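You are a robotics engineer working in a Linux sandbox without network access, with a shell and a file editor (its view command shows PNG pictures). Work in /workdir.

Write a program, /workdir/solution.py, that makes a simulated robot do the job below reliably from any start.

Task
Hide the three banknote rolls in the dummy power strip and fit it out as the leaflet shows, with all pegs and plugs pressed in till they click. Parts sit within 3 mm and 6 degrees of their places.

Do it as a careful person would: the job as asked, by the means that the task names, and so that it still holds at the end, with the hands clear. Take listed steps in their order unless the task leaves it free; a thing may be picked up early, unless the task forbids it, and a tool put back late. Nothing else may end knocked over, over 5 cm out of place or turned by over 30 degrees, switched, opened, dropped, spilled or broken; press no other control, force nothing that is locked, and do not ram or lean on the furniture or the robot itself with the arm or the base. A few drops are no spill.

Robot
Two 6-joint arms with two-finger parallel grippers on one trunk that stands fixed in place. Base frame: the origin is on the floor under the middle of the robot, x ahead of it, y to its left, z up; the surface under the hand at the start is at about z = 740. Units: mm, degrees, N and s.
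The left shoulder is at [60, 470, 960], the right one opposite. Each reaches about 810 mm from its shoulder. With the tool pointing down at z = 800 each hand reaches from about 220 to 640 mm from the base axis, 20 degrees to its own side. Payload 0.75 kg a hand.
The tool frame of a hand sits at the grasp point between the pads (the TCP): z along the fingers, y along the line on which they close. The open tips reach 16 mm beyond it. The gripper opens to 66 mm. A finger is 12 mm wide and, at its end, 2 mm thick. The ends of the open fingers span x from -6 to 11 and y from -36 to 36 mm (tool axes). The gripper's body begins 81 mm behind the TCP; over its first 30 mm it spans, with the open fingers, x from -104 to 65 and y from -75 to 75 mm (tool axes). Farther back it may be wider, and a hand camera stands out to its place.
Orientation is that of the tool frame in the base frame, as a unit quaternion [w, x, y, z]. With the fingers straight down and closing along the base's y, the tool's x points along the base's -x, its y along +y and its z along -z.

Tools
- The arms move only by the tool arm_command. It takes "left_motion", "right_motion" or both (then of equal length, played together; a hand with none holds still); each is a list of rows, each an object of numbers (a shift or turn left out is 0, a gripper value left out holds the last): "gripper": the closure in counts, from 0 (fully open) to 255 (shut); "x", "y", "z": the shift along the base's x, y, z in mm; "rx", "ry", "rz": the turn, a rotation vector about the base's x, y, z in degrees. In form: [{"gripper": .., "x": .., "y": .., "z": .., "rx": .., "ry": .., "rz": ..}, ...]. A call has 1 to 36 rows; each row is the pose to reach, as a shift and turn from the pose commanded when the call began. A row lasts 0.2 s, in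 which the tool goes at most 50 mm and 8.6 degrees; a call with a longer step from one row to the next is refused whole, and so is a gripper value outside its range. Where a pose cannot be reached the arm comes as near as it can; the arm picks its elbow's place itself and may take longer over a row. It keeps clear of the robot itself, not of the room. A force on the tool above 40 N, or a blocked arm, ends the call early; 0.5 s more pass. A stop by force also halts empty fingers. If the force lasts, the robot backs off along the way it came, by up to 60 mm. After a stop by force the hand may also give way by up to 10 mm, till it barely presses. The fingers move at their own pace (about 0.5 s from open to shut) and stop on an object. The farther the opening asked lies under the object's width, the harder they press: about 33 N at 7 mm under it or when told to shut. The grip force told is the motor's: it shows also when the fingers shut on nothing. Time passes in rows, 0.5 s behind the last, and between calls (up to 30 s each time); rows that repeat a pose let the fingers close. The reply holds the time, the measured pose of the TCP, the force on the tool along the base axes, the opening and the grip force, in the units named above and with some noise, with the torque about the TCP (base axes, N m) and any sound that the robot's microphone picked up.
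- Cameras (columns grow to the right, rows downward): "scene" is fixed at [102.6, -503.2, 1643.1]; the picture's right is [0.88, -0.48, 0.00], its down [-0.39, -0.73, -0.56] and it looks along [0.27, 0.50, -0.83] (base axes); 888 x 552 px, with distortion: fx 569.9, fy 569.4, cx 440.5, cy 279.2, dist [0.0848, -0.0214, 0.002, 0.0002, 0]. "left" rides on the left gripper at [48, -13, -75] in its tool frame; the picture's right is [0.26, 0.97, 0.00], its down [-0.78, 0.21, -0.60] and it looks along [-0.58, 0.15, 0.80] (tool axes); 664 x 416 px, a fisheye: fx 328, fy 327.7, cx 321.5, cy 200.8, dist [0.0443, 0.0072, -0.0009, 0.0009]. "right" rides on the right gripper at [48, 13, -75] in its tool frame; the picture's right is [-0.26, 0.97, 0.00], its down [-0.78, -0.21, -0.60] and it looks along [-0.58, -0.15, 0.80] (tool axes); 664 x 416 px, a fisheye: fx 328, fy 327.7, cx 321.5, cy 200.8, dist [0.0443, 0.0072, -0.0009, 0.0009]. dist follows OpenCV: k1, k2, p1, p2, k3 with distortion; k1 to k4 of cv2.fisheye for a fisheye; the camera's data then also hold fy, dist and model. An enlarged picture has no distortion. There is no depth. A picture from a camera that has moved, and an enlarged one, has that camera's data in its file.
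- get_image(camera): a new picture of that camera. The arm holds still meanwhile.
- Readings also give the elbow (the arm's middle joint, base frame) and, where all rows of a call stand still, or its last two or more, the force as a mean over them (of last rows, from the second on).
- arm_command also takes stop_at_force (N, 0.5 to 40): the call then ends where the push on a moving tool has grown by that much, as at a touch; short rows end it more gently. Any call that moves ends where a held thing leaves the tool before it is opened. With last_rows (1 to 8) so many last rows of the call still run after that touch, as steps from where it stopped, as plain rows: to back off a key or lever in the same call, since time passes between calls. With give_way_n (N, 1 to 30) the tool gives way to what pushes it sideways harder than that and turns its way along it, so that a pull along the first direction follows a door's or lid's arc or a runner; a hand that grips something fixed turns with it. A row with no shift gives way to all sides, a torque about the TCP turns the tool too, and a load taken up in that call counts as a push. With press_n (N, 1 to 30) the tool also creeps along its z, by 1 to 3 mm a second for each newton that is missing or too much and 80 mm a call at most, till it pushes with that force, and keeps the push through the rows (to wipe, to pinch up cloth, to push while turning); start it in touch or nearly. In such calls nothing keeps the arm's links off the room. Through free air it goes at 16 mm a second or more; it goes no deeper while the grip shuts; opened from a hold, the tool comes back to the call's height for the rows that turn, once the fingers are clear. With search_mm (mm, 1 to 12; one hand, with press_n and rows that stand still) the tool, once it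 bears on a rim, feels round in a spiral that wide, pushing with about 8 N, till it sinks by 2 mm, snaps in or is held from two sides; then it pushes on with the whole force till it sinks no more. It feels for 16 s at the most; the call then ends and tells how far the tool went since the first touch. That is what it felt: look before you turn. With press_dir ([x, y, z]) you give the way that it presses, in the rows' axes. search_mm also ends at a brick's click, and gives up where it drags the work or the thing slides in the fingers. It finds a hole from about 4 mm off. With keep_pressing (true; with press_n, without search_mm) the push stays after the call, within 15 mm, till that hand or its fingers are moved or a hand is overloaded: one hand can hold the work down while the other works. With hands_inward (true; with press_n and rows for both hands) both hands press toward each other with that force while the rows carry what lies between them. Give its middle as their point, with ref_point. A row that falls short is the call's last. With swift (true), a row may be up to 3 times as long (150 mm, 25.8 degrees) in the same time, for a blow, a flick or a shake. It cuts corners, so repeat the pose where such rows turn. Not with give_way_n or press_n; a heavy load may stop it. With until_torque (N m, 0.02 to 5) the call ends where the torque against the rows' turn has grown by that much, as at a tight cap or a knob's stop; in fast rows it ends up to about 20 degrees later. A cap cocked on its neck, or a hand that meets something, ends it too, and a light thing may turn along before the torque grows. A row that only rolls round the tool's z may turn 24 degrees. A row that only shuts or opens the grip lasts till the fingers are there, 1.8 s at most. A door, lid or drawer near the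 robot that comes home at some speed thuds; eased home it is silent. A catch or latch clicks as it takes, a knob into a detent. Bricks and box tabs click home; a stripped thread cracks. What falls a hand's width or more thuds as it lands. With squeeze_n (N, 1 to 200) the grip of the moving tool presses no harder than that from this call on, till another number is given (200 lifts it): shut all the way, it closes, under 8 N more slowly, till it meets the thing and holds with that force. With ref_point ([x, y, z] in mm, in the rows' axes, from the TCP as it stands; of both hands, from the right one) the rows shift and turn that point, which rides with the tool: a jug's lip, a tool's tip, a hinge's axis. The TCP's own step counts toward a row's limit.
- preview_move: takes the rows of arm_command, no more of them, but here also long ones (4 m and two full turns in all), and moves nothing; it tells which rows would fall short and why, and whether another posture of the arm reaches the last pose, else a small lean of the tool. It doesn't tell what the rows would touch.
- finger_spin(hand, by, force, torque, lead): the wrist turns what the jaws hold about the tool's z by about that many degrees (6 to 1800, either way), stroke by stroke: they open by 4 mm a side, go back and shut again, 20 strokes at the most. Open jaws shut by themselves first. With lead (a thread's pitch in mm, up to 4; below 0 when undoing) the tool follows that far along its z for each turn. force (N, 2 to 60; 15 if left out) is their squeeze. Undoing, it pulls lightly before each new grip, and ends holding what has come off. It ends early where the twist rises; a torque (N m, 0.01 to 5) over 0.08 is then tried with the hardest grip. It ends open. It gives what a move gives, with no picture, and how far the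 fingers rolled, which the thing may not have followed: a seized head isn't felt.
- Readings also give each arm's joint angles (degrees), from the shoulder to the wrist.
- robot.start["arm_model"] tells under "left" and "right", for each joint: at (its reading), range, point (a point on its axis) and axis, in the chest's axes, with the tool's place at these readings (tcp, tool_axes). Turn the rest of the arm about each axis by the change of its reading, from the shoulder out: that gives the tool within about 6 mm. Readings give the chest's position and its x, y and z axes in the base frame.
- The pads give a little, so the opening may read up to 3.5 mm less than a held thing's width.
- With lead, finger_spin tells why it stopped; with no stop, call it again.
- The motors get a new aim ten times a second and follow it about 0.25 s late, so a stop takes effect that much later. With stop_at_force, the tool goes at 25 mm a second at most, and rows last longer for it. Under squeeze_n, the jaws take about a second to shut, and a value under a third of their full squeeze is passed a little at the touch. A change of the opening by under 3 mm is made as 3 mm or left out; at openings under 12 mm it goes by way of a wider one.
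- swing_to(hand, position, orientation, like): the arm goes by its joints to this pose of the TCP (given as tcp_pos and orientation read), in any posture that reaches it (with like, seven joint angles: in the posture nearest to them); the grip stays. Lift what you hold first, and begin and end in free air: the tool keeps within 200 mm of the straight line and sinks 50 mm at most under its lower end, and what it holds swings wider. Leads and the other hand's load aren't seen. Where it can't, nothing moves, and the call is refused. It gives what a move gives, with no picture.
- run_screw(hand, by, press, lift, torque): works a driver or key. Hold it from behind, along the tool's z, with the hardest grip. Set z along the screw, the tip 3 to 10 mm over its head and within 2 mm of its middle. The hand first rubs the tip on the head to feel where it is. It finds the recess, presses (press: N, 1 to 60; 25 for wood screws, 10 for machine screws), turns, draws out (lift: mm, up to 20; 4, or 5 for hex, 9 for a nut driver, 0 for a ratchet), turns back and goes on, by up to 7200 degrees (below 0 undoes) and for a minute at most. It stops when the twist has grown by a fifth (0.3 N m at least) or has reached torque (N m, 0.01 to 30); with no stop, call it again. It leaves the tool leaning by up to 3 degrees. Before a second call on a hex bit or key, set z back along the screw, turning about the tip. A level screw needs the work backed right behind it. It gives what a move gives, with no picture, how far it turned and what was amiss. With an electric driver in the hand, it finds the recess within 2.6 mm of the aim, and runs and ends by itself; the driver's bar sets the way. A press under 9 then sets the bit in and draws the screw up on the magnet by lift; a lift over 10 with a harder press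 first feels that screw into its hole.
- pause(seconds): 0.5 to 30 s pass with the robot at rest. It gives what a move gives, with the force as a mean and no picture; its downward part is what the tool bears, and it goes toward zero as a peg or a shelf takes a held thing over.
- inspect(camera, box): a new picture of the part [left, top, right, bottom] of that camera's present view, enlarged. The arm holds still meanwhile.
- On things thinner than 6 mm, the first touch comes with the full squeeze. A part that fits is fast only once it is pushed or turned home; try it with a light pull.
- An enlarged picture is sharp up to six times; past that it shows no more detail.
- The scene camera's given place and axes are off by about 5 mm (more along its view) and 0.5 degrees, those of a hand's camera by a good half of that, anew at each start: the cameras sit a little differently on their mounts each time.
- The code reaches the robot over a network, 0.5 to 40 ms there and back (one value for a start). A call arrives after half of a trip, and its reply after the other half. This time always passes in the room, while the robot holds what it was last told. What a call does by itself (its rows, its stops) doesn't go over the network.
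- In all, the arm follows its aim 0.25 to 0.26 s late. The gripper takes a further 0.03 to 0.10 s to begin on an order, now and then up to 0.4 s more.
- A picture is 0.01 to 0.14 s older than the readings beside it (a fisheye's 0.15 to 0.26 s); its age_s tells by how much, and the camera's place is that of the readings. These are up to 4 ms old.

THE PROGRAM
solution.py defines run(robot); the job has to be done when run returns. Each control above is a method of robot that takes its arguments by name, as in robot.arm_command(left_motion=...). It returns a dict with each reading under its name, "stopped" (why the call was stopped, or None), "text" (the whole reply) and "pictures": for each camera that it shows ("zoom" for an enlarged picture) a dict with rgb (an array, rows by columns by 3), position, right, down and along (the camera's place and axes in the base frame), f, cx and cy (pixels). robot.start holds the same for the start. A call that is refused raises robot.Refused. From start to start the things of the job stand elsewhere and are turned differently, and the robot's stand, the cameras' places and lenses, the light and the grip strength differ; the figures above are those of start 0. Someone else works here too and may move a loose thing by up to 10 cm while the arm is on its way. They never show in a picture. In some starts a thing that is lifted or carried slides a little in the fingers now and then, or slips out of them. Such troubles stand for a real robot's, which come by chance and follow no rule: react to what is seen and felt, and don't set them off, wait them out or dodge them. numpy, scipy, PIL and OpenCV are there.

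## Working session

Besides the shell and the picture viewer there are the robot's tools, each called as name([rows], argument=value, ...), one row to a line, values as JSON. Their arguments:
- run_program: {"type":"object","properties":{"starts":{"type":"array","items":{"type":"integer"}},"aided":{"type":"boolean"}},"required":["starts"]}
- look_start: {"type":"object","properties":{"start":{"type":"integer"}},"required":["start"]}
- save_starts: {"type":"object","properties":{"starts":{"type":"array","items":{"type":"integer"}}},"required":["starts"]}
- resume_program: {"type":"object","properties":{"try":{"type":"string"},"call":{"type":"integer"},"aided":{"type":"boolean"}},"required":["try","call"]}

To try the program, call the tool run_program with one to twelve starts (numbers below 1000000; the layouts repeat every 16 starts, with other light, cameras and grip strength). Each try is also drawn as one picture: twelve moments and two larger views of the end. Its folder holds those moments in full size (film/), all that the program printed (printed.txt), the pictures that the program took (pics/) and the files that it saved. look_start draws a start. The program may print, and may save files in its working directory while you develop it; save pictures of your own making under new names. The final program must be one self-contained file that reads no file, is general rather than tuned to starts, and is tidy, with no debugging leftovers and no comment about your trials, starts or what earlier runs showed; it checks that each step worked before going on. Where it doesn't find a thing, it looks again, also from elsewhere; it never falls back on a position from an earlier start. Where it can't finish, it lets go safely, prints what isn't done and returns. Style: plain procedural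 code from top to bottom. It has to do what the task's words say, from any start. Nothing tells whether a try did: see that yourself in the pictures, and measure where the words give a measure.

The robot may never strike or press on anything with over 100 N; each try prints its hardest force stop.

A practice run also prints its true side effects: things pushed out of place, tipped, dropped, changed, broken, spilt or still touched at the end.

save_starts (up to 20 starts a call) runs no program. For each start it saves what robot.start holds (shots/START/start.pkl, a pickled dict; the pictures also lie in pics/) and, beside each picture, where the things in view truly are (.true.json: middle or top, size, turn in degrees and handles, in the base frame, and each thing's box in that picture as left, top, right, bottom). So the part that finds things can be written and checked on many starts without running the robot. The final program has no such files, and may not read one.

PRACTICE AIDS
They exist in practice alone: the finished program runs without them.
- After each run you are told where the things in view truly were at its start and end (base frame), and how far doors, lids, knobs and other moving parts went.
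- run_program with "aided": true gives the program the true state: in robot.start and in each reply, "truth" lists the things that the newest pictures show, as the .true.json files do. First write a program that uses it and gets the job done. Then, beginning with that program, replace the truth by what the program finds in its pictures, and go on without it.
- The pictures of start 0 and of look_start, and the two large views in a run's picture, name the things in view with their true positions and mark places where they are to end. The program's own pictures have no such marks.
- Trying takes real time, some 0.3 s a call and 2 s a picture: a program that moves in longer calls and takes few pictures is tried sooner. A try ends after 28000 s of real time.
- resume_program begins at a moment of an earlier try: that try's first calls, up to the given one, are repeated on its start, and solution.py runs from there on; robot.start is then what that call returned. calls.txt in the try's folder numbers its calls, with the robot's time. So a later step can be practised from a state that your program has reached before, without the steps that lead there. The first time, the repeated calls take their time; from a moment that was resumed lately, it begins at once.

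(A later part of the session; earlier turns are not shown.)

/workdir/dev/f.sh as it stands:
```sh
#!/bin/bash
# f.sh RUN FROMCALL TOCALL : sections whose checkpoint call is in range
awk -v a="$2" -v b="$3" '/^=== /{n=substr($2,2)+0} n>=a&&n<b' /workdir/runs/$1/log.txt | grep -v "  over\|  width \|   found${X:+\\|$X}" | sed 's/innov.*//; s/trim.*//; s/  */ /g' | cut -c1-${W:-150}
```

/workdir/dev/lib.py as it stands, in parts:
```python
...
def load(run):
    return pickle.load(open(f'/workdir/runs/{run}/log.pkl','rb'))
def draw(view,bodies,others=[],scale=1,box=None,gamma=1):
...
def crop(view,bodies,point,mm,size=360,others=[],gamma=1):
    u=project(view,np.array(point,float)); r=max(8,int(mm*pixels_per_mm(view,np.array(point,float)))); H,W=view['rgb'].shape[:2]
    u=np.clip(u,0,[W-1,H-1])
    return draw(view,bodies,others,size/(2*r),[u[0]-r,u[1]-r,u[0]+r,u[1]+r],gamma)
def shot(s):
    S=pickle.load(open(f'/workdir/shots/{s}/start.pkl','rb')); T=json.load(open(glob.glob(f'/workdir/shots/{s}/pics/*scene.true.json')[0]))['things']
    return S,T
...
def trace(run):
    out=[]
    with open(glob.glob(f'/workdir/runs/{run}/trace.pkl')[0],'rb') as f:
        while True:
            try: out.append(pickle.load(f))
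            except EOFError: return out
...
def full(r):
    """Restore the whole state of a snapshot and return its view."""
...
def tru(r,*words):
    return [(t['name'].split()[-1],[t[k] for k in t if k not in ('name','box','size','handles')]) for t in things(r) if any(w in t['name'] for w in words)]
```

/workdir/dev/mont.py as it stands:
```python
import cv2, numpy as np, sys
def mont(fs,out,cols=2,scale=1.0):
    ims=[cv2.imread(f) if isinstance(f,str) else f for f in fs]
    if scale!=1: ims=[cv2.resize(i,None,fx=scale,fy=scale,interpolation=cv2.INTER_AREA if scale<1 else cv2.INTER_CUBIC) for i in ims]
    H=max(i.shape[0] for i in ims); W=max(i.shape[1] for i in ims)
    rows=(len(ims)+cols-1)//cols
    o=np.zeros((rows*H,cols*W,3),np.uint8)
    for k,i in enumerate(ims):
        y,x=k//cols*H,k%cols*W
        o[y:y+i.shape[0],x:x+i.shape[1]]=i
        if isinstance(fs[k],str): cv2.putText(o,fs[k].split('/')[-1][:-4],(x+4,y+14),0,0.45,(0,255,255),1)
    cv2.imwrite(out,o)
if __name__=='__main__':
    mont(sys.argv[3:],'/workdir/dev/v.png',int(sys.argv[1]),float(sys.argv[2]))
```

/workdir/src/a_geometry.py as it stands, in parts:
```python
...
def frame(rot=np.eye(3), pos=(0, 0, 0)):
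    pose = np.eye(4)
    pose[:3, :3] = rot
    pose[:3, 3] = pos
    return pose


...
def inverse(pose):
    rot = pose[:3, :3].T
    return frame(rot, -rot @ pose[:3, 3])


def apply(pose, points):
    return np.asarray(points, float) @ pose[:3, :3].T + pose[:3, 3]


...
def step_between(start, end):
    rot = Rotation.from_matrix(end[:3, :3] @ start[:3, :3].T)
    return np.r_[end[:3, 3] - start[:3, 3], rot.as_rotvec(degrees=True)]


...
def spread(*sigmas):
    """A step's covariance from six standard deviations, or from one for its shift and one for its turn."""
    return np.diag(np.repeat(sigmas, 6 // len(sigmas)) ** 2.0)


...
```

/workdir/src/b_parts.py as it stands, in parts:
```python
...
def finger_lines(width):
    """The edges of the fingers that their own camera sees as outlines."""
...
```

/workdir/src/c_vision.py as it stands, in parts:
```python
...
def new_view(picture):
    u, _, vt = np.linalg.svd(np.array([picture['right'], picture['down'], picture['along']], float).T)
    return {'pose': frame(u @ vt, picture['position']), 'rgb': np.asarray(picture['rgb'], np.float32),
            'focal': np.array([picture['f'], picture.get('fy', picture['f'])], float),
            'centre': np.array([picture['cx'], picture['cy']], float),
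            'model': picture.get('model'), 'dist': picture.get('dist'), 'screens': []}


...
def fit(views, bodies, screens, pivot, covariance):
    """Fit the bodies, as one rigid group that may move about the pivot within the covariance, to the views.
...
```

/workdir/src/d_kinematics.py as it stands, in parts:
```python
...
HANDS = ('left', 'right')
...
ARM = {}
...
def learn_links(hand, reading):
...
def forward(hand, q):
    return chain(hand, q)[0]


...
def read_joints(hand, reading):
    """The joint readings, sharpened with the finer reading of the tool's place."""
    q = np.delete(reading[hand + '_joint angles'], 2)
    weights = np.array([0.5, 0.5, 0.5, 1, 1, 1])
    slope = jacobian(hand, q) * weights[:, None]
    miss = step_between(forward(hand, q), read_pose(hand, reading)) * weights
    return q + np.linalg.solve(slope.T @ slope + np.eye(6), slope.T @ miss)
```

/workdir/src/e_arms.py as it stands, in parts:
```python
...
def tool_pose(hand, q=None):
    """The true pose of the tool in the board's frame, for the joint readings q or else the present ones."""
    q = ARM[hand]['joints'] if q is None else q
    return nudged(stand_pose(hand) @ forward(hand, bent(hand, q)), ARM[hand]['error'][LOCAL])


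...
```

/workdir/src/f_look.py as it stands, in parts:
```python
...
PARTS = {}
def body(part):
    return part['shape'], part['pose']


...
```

View /workdir/dev/v.png

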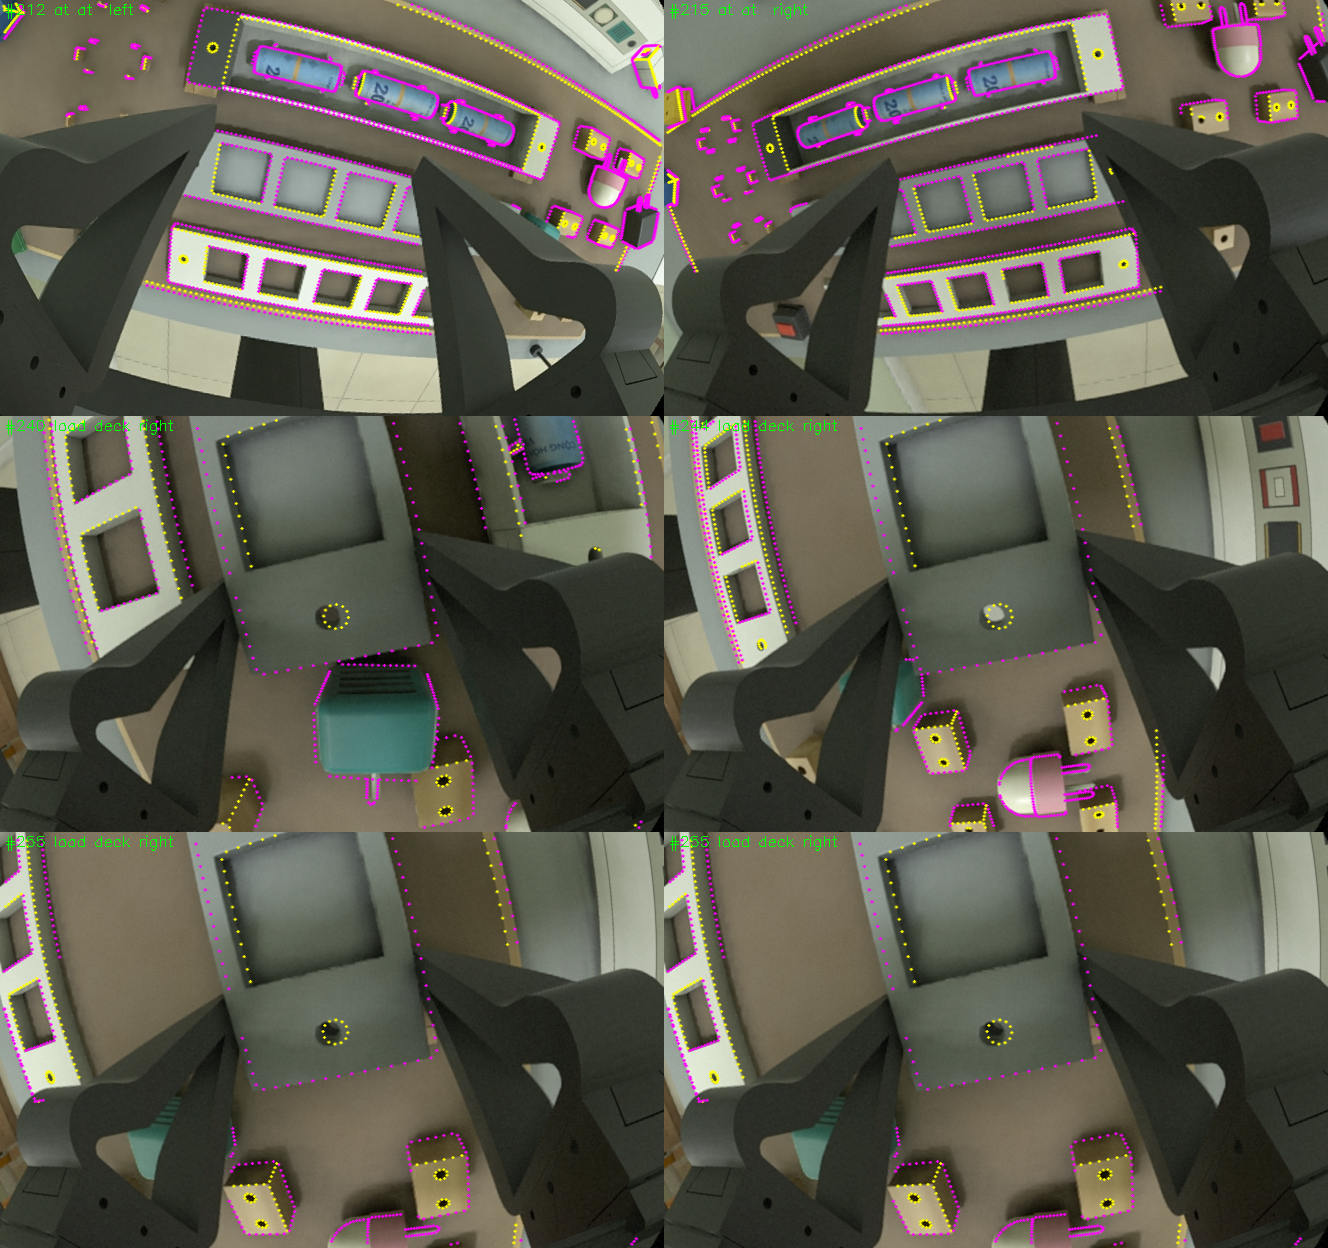

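```bash
cd /workdir/dev; export OMP_NUM_THREADS=1; cat > t.py <<'E'
from lib import *
ims=[]
for run in sorted(glob.glob('/workdir/runs/02[78]_start*')):
    run=run.split('/')[-1]; s=int(run.split('start')[1]); S,_=shot(s)
    with open(f'/workdir/runs/{run}/trace.pkl','rb') as f: R=[pickle.load(f) for _ in range(6)]
    out=run
    for h in HANDS:
        learn_links(h,S); nom=inverse(forward(h,read_joints(h,S)))@new_view(S['pictures'][h])['pose']
        r=[r for r in R if r['hand']==h][0]; v=full(r); c=ARM[h]['camera']
        vv=dict(v,pose=c,screens=[]); st,_,n,share=fit([vv],[(finger_lines(ARM[h]['width']),frame())],[],c[:3,3],spread(2.5,.3))
        out+='  %s %s sh %.2f re %s'%(h[0],step_between(nom,c)[:3].round(1),share,st[:3].round(1))
        if s==13: ims.append(draw(vv,[(finger_lines(ARM[h]['width']),frame())],[],1,None,.6))
    print(out)
R=trace('028_start13')
for c in (227,240):
  for h in HANDS:
    r=min([r for r in R if r['hand']==h],key=lambda r:abs(r['call']-c)); v=full(r); print(ARM[h]['width'])
    ims.append(draw(v,[(finger_lines(ARM[h]['width']),tool_pose(h)),body(PARTS['deck'])],[],1,None,.6))
mont(ims,'v.png',2,1)
E
python t.py | cut -c1-250
```

```text
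027_start0  l [2.  1.  2.3] sh 0.97 re [0.  0.  0.1]  r [-1.5 -3.5  0.6] sh 0.94 re [-0.1  0.   0.1]
027_start1  l [1.  2.4 6.1] sh 0.98 re [0.1 0.1 0. ]  r [-3.6 -1.9  7.6] sh 1.00 re [0.  0.  0.1]
027_start10  l [ 7.2  0.1 -7.4] sh 0.91 re [ 0.  -0.   0.2]  r [-3.4  1.5  0.9] sh 0.97 re [ 0. -0.  0.]
027_start2  l [-0.2 -1.4 -1. ] sh 1.00 re [-0.   0.1 -0.1]  r [-1.9  0.3  1. ] sh 0.98 re [-0.1  0.   0.1]
027_start3  l [ 4.6 -2.8  3.9] sh 0.98 re [0.  0.1 0. ]  r [-3.7 -3.5  3.7] sh 0.98 re [0.  0.1 0. ]
027_start4  l [-4.  -0.3 -1.7] sh 0.97 re [0.  0.1 0. ]  r [ 3.9  2.9 -3.6] sh 0.99 re [0.1 0.1 0.3]
027_start5  l [ 4.  3. -2.] sh 0.99 re [ 0. -0. -0.]  r [-2.8 -1.2  5. ] sh 0.99 re [-0.1  0.  -0. ]
027_start9  l [-2.1  0.5  0.7] sh 0.98 re [-0.   0.1 -0.1]  r [ 1.9 -2.4 -2.7] sh 0.98 re [-0.1 -0.   0.1]
028_start11  l [3.5 2.3 1. ] sh 1.00 re [ 0.   0.2 -0.2]  r [-3.1  1.  -1.7] sh 1.00 re [-0.1  0.1  0. ]
028_start12  l [-2.5  3.1  4.9] sh 0.99 re [ 0.   0.1 -0.1]  r [ 4.7  4.  -3.6] sh 0.94 re [-0.  0.  0.]
028_start13  l [0.8 1.4 0.5] sh 0.99 re [ 0.   0.1 -0. ]  r [ 1.8 -2.4  0.7] sh 0.77 re [-0.5  0.1 -2.7]
028_start14  l [ 0.2  1.1 -4.2] sh 0.98 re [0.  0.1 0. ]  r [ 5.8 -0.1 -5.1] sh 0.99 re [-0.   0.1  0.2]
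028_start15  l [-4.5  3.4  6.3] sh 0.99 re [ 0.1  0.1 -0.2]  r [-1.7 -0.3  0.9] sh 0.97 re [-0.   0.   0.1]
028_start5  l [ 4.   2.9 -2. ] sh 1.00 re [ 0.1 -0.  -0. ]  r [-2.8 -1.2  5. ] sh 0.99 re [-0.1  0.  -0. ]
028_start6  l [-0.4  2.2 -1.4] sh 0.94 re [-0.   0.1 -0.1]  r [-1.4  0.7 -3. ] sh 0.99 re [-0.   0.1  0.3]
028_start7  l [ 2.2 -0.2  1.1] sh 0.98 re [ 0.1  0.2 -0.1]  r [ 1.6  0.7 -1.5] sh 1.00 re [ 0.  -0.   0.1]
028_start8  l [ 3.9  0.3 -0.9] sh 0.98 re [-0.   0.  -0.1]  r [ 2.4  2.2 -1.7] sh 0.98 re [ 0.  -0.1  0.1]
028_start9  l [-2.1  0.5  0.7] sh 0.99 re [-0.   0.1 -0.1]  r [ 1.9 -2.3 -2.7] sh 0.99 re [-0.1 -0.   0.1]
65.9
65.9
57.6
57.6
```

View /workdir/dev/v.png

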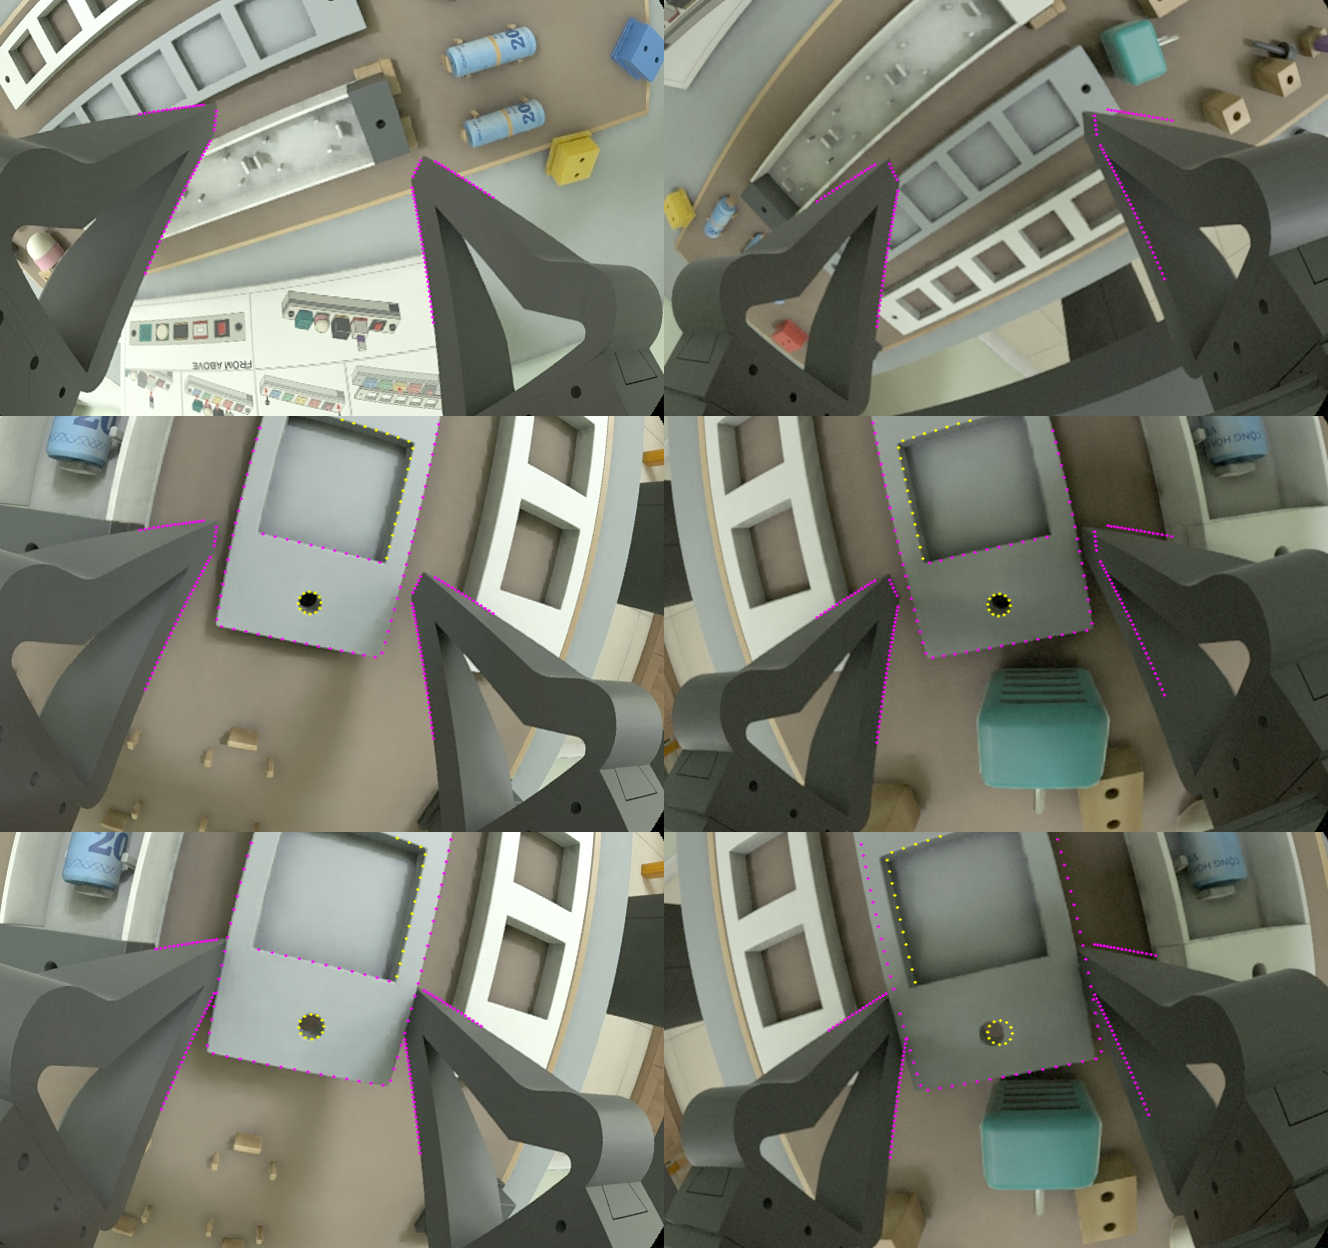

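```bash
cd /workdir/dev; export OMP_NUM_THREADS=1; X="settle\|miss\|widths" ./f.sh 028_start6 0 900 | grep -A22 "=== .*yellow" | cut -c1-110; grep "found yellow\|check yellow" ../runs/028_start6/log.txt; cat > t.py <<'E'
from lib import *
R=[r for r in trace('028_start6') if 'yellow' in r.get('name','')]
R0=trace('028_start6'); k=[i for i,r in enumerate(R0) if 'yellow' in r.get('name','')][0]
R=[R0[k-1]]+R
ims=[]
for r in R[:10]:
    v=full(r); p=PARTS['yellow socket']; pt=apply(p['pose'],p['middle']); print(r['call'],r['tag'],tru(r,'yellow'))
    ims.append(cv2.resize(crop(v,[body(p)],pt,40,260,gamma=.75),(260,260)))
mont(ims,'v.png',5,1)
E
python t.py
```

```text
=== #320 yellow socket clock 587.4 cpu 74.63
yellow socket 0 587.4
 close yellow socket 0.85 0.98
 off seat [103.8 306.27 -39.05 9.04 9.95 87.17] 0
 plan 0.84 8 37 [('left', ([ 0.22, -0.02, -0.97]))] [103.73 306.13 -3.46]
 there yellow socket 0.94 0.82
 there yellow socket 1.0 0.87
 grip left 0.91 0.91 [-0.14 0.06 0.04 -0.11 1.21 0.34] 
 place True 8 0.0 0.64
 grip left 0.88 0.88 [-0.22 0.01 0.03 0.11 -0.37 0.02] 
 grip left 0.87 0.87 [-0.01 0.02 0.06 0.02 -0.11 -0.02] 
 grip left 0.86 0.86 [-0.02 0.01 -0.02 0.04 -0.14 0.02] 
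 there yellow socket 0.88 0.84
 off seat [ 0.51 0.81 1.35 1. -0.59 0.59] 0
=== #361 blue socket clock 650.0 cpu 77.24
blue socket 0 650.0
 close blue socket 0.9 1.0
 off seat [-41.45 486.71 -31.37 4.96 3.01 -54.47] 0
 plan 2.61 8 37 [('left', ([ 0.09, -0.05, -0.99]))] [-41.01 378.83 4.52]
 there blue socket 1.0 0.54
 there blue socket 1.0 0.57
 grip left 0.57 0.82 [-1.3 -0.61 4.19 0.94 -4.13 -1.16] 
 place False 8 0.0 2.48
   found yellow socket 0.79 1.0 [104.11 307.01  -3.6 ]
   check yellow socket 0.98 0.68
322 at [('insert', [[634.0, 356.0, 756.0], 87.0, 12, [740.0, 772.0]])]
324 watch [('insert', [[634.0, 356.0, 756.0], 87.0, 12, [740.0, 772.0]])]
328 watch [('insert', [[634.0, 356.0, 756.0], 87.0, 12, [740.0, 772.0]])]
339 load [('insert', [[636.0, 357.0, 782.0], 88.0, 12, [765.0, 798.0]])]
341 load [('insert', [[527.0, 49.0, 832.0], -1.0, 1, [819.0, 844.0]])]
346 load [('insert', [[529.0, 49.0, 812.0], 0.0, 0, [800.0, 824.0]])]
348 load [('insert', [[529.0, 49.0, 805.0], 0.0, 0, [793.0, 817.0]])]
360 watch [('insert', [[529.0, 49.0, 795.0], 0.0, 0, [783.0, 807.0]])]
```

View /workdir/dev/v.png

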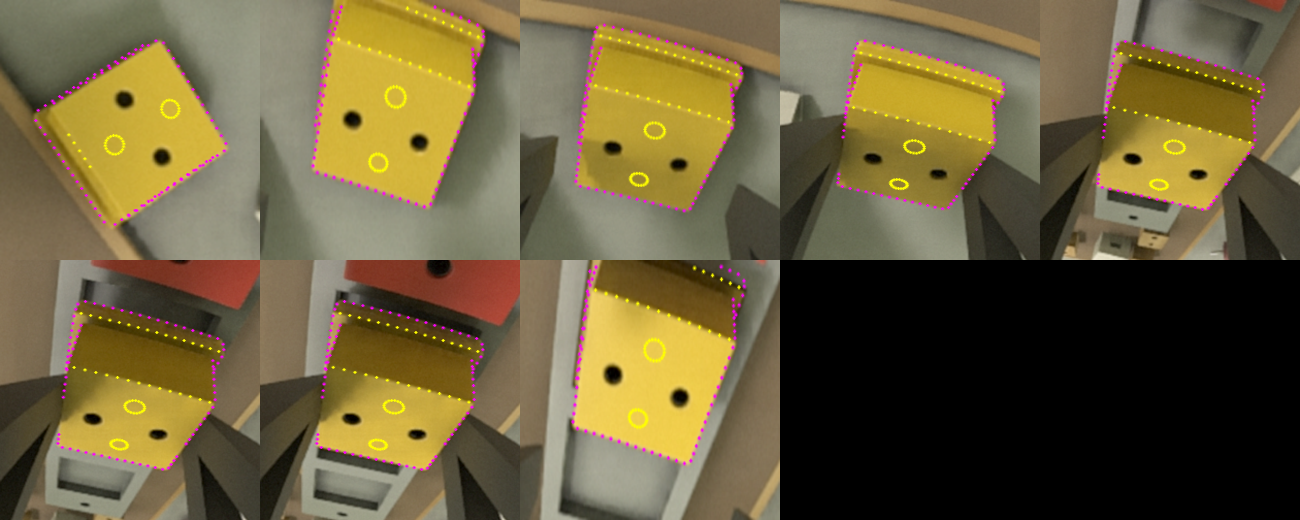

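```bash
cd /workdir/dev; export OMP_NUM_THREADS=1; for s in 8 5; do X="settle\|miss\|widths\|  grip\|push" ./f.sh 028_start$s 700 2000 | awk '/^=== /{on=index($0,"repeller")>0} on' | cut -c1-130 | head -42; done
```

```text
=== #1044 repeller clock 1761.8 cpu 149.66
repeller 0 1761.8
 close repeller 0.97 1.0
 off seat [ -99.45 -107.85 -42.03 -81.96 -38.33 38.2 ] 0
 plan 1.27 8 40 [('right', ([ 0.57, -0.48, -0.67]))] [ -97.48 -215.45 16.79]
 there repeller 0.62 0.27
 SETBACK it is not where it was
repeller 1 1776.9
 close repeller 0.94 1.0
 off seat [ -99.4 -107.95 -41.73 -82.47 -38.46 38.24] 0
 plan 1.33 8 40 [('right', ([ 0.48, -0.4 , -0.78]))] [ -97.44 -215.55 17.09]
 there repeller 0.78 0.21
 SETBACK it is not where it was
repeller 2 1799.3
 close repeller 0.96 1.0
 off seat [ -99.52 -107.97 -41.63 -82.98 -38.41 38.17] 0
 plan 1.49 8 40 [('right', ([ 0.53, -0.45, -0.72]))] [ -97.55 -215.57 17.2 ]
 there repeller 0.66 0.21
 SETBACK it is not where it was
 check charger 0.89 0.74
 check adaptor 1.0 0.89
 check night light 0.94 0.74
=== #1109 repeller clock 1923.1 cpu 159.57
repeller 0 1923.1
 close repeller 0.9 1.0
 off seat [ -99.46 -108.45 -41.09 -83.17 -37.69 39.21] 0
 plan 1.58 4 40 [('right', ([ 0.47, -0.41, -0.78]))] [ -97.49 -216.05 17.73]
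 there repeller 0.66 0.3
 SETBACK it is not where it was
repeller 1 1938.0
 close repeller 0.9 1.0
 off seat [ -99.41 -108.3 -41.14 -83.26 -38.03 38.85] 0
 plan 1.56 8 40 [('right', ([ 0.57, -0.49, -0.65]))] [ -97.44 -215.89 17.69]
 there repeller 0.61 0.31
 SETBACK it is not where it was
repeller 2 1960.7
 close repeller 0.95 1.0
 off seat [ -99.4 -108.4 -41.09 -83.47 -37.93 38.93] 0
 plan 1.43 8 40 [('right', ([ 0.43, -0.37, -0.83]))] [ -97.43 -216. 17.74]
 there repeller 0.87 0.28
 SETBACK it is not where it was
 check charger 0.89 0.75
=== #995 repeller clock 1693.0 cpu 147.36
repeller 0 1693.0
 close repeller 0.91 1.0
 off seat [-221.06 -201.88 -41.7 77.33 -53.71 -53.12] 0
 plan 2.84 8 40 [('right', ([-0.08, -0.05, -1. ]))] [-219.31 -310.26 17.07]
 there repeller 0.98 0.69
 there repeller 1.0 0.94
 place False 8 0.0 2.8
repeller 1 1742.6
 close repeller 0.87 1.0
 off seat [-176.96 -10.5 -39.56 87.71 23.35 22. ] 0
 plan 1.21 8 40 [('right', ([-0.38, 0.67, -0.64]))] [-175.21 -118.88 19.21]
 there repeller 0.44 0.23
 SETBACK it is not where it was
repeller 2 1765.2
 close repeller 0.88 1.0
 off seat [-176.69 -10.79 -39.72 87.66 23.14 22.96] 0
 plan 1.28 8 40 [('right', ([-0.37, 0.67, -0.64]))] [-174.93 -119.16 19.05]
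 there repeller 0.43 0.33
 SETBACK it is not where it was
 check charger 0.92 0.86
 check adaptor 1.0 0.92
 check night light 0.95 0.76
=== #1088 repeller clock 1906.7 cpu 158.18
repeller 0 1906.7
 close repeller 0.88 1.0
 off seat [-176.77 -10.78 -39.82 87.91 22.97 22.69] 0
 plan 1.53 4 40 [('right', ([-0.4 , 0.72, -0.57]))] [-175.02 -119.16 18.95]
 there repeller 0.37 0.25
 SETBACK it is not where it was
repeller 1 1926.0
 close repeller 0.92 1.0
 off seat [-176.29 -11.22 -40.59 87.31 22.38 23.18] 0
 plan 1.27 8 40 [('right', ([-0.3 , 0.56, -0.77]))] [-174.53 -119.6 18.18]
 there repeller 0.56 1.02
 there repeller 0.9 0.89
 place True 8 0.0 0.76
 #1150 arm_command None ['heard: snap']
 there repeller 0.92 0.88
 off seat [ 0.32 -1.81 -3.37 0.7 0.57 0.09] 1
 check charger 0.95 0.59
 check adaptor 0.97 0.75
```

```bash
cd /workdir/dev; X="settle\|miss\|widths" ./f.sh 028_start14 700 2000 | awk '/^=== /{on=index($0,"charger")>0} on' | cut -c1-150 | head -120
```

```text
=== #793 charger clock 1416.8 cpu 123.28
charger 0 1416.8
 close charger 0.84 1.0
 off seat [ -6.73 -373.04 -46.48 -54.63 76.97 55.3 ] 0
 plan 3.94 2 36 [('right', ([ 0.04, 0.09, -1. ]))] [ -6.31 -319.04 12.6 ]
 there charger 0.96 0.95
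 there charger 0.98 0.95
 grip right 0.95 0.95 [-0.18 0.04 -0.11 -0.05 0.73 0.29] 
 place False 8 0.0 2.91
 grip right 0.84 0.84 [-0.1 0.02 0.17 0.02 0.38 0.14] 
 grip right 0.82 0.82 [-0.04 0.04 0.2 0.03 0.01 0.12] 
 grip right 0.82 0.82 [-0.04 0.04 0.17 0.02 -0.08 0.09] 
charger 1 1472.8
 close charger 0.84 1.0
 off seat [-179.22 -151.29 -46.37 -68.21 -68.39 -69.1 ] 0
 plan 1.32 8 36 [('left', ([ 0.01, -0.63, -0.78]))] [-178.8 -97.3 12.71]
 there charger 0.74 0.97
 there charger 1.0 0.83
 grip left 0.96 0.96 [-0.04 0.12 -0.27 0.04 -0.3 -0.09] 
 place True 8 0.0 0.77
 grip left 0.05 0.89 [10.74 -0.56 16.23 1.19 7.8 0.11] 
 SETBACK it slid in the fingers
charger 2 1515.9
 place True 8 0.0 0.58
 grip left 0.94 0.94 [-0.05 0.09 -0.07 -0.05 -0.12 -0.13] 
 grip left 0.89 0.89 [-0.04 0.04 -0.03 -0.05 -0.08 -0.03] 
 grip left 0.9 0.9 [-0.02 -0.01 -0.04 -0. -0.04 -0. ] 
 grip left 0.89 0.89 [ 0.21 -0.02 0.01 0.02 0.39 0.01] 
 push 0.0 read [-8.66 8.76 8.04 0.26 0.13 0.33] off [ 1.51 -0.57 12.1 ] [ 0. -1.18 -0.23] 
 push 4.0 read [-8.88 11.4 4.94 -0.24 -0.26 -0.28] off [-1.1 -0.06 10.59] [ 0.06 0.08 -0.04] 
 push 8.0 read [-0.19 -1.65 11.04 0.2 -0.16 0.16] off [-0.98 0.23 7.03] [-0.21 0.17 0.29] 
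 push 12.0 read [ 1.18 -2.29 16.78 0.03 -0.1 0.16] off [-0.31 -0.19 7.58] [-0.13 -0.05 0.13] 
 push 15.0 read [ 10.82 -14.16 18.45 -0.13 -0.22 0.01] off [-0.26 -0.34 7.94] [ 0.01 -0.23 -0.13] 
 push 18.0 read [-2.41 3.17 20.61 -0.26 -0.61 -0.43] off [-1.03 -0.33 8.09] [ 0.23 0.03 -0.32] 
 push 20.0 read [-4.37 6.55 22.63 -0.29 -0.57 -0.72] off [-1.28 -0.14 8.45] [ 0.2 0.07 -0.13] 
 push 22.0 read [-2.09 1.23 25.53 -0.23 -0.58 -0.6 ] off [-0.97 -0.31 8.61] [ 0.14 0.1 -0.16] 
 push 24.0 read [ 7.29 -9.96 26.83 -0.26 -0.64 -0.52] off [-1.28 -0.38 7.65] [-0.16 0.15 0.12] 
 push 26.0 read [ 5.89 -8.74 28.02 -0.13 -0.61 -0.32] off [-1.24 -0.22 7.5 ] [-0.11 0.2 0.05] 
 #887 arm_command stopped in row 20 (left hand): the held thing left the tool; the commanded pose is now the measured one []
 SETBACK it slipped out of the fingers
=== #1239 charger clock 2189.3 cpu 161.02
charger 0 2189.3
 close charger 0.72 0.95
 off seat [ 4.82 -21.74 18.35 -69.54 -69.66 -68.87] 1
 plan 7.68 8 36 [('left', ([-0. , -0.77, -0.64]))] [ 5.23 32.58 77.33]
 there charger 0.72 0.17
 SETBACK it is not where it was
charger 1 2210.2
 close charger 0.77 0.92
 off seat [ 4.95 -23.25 17.82 -69.24 -69.23 -68.99] 1
 plan 8.23 8 36 [('left', ([-0. , -0.77, -0.64]))] [ 5.36 31.08 76.8 ]
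 there charger 0.71 0.17
 SETBACK it is not where it was
charger 2 2239.3
 close charger 0.77 0.91
 off seat [ 5.28 -23.95 11.83 -67.18 -67.83 -69.72] 1
 plan 8.28 8 36 [('left', ([ 0.01, -0.74, -0.67]))] [ 5.69 30.37 70.81]
 there charger 0.77 0.36
 SETBACK it is not where it was
 check adaptor 0.34 1.02
 check night light 0.94 0.77
 check repeller 1.0 0.8
=== #1305 charger clock 2357.0 cpu 179.25
charger 0 2357.0
 close charger 0.76 0.93
 off seat [ 4.84 -22.84 18.26 -69.85 -69.65 -68.87] 1
 plan 7.5 8 36 [('left', ([-0. , -0.77, -0.63]))] [ 5.25 31.49 77.24]
 there charger 0.69 0.21
 SETBACK it is not where it was
charger 1 2377.9
 close charger 0.7 0.92
 off seat [ 4.62 -23.5 17.79 -69.41 -70.05 -68.82] 1
 plan 8.57 8 36 [('left', ([ 0. , -0.77, -0.63]))] [ 5.03 30.82 76.77]
 there charger 0.74 0.12
 SETBACK it is not where it was
charger 2 2481.1
 close charger 0.76 0.93
 off seat [ 4.97 -23.28 18.38 -69.76 69.81 68.76] 1
 plan 8.49 8 36 [('left', ([-0. , -0.58, -0.81]))] [ 5.38 31.04 77.35]
 there charger 0.99 0.29
 SETBACK it is not where it was
 check adaptor 0.28 1.02
 check night light 0.94 0.79
 check repeller 1.0 0.79
=== #1410 charger clock 2633.9 cpu 217.6
charger 0 2633.9
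 close charger 0.68 0.93
 off seat [ 5.08 -22.88 16.98 -68.61 -69.16 -69.31] 1
 plan 8.29 8 36 [('left', ([ 0. , -0.76, -0.65]))] [ 5.49 31.45 75.96]
 there charger 0.69 0.19
 SETBACK it is not where it was
charger 1 2654.7
 close charger 0.62 0.93
 off seat [ 5.62 -22.74 16.32 -69.29 69.36 69.16] 1
 plan 8.09 8 36 [('left', ([-0. , -0.64, -0.77]))] [ 6.03 31.58 75.3 ]
 there charger 0.94 0.24
 SETBACK it is not where it was
charger 2 2677.9
 close charger 0.76 0.93
 off seat [ 5.2 -23.09 16.59 -69.52 68.87 69.3 ] 1
 plan 8.81 8 36 [('left', ([ 0.01, -0.71, -0.71]))] [ 5.61 31.24 75.57]
 there charger 0.91 0.16
 SETBACK it is not where it was
 check adaptor 0.3 1.05
 check night light 0.94 0.78
 check repeller 1.0 0.77
=== #1495 charger clock 2848.0 cpu 246.65
charger 0 2848.0
 close charger 0.74 0.92
 off seat [ 5.18 -23.03 17.78 -68.68 -69.26 -69.34] 1
 plan 7.71 8 36 [('left', ([ 0. , -0.76, -0.65]))] [ 5.6 31.29 76.75]
 there charger 0.72 0.15
 SETBACK it is not where it was
charger 1 2885.5
 close charger 0.76 0.97
 off seat [ 5.39 -22.94 15.15 -66.31 64.84 71.39] 1
 plan 8.43 8 36 [('left', ([ 0.01, -0.64, -0.77]))] [ 5.8 31.39 74.13]
 there charger 0.61 0.21
 SETBACK it is not where it was
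charger 2 2919.9
```

```bash
cd /workdir; ls; wc -l src/*; cat dev/mk.sh; cat dev/ed.py
```

```text
__pycache__
dev
old
pics
runs
shots
solution.py
src
start0
   200 src/a_geometry.py
   249 src/b_parts.py
   217 src/c_vision.py
    85 src/d_kinematics.py
   301 src/e_arms.py
   155 src/f_look.py
   142 src/g_space.py
   308 src/h_find.py
   203 src/i_plan.py
   318 src/j_handle.py
   210 src/k_job.py
  2388 total
#!/bin/bash
cd /workdir; cat src/[a-y]_*.py dev/tap.py dev/${2:-e3}.py > solution.py; echo "LAST = '${1:-stick}'" >> solution.py; python -m py_compile solution.py
def sub(f,a,b,n=1):
    f='/workdir/'+f; s=open(f).read(); assert a in s,(f,a); open(f,'w').write(s.replace(a,b) if n==0 else s.replace(a,b,n))
def cut(f,a,b,new):
    f='/workdir/'+f; s=open(f).read(); i=s.index(a); j=s.index(b,i) if b else len(s); open(f,'w').write(s[:i]+new+s[j:])
```

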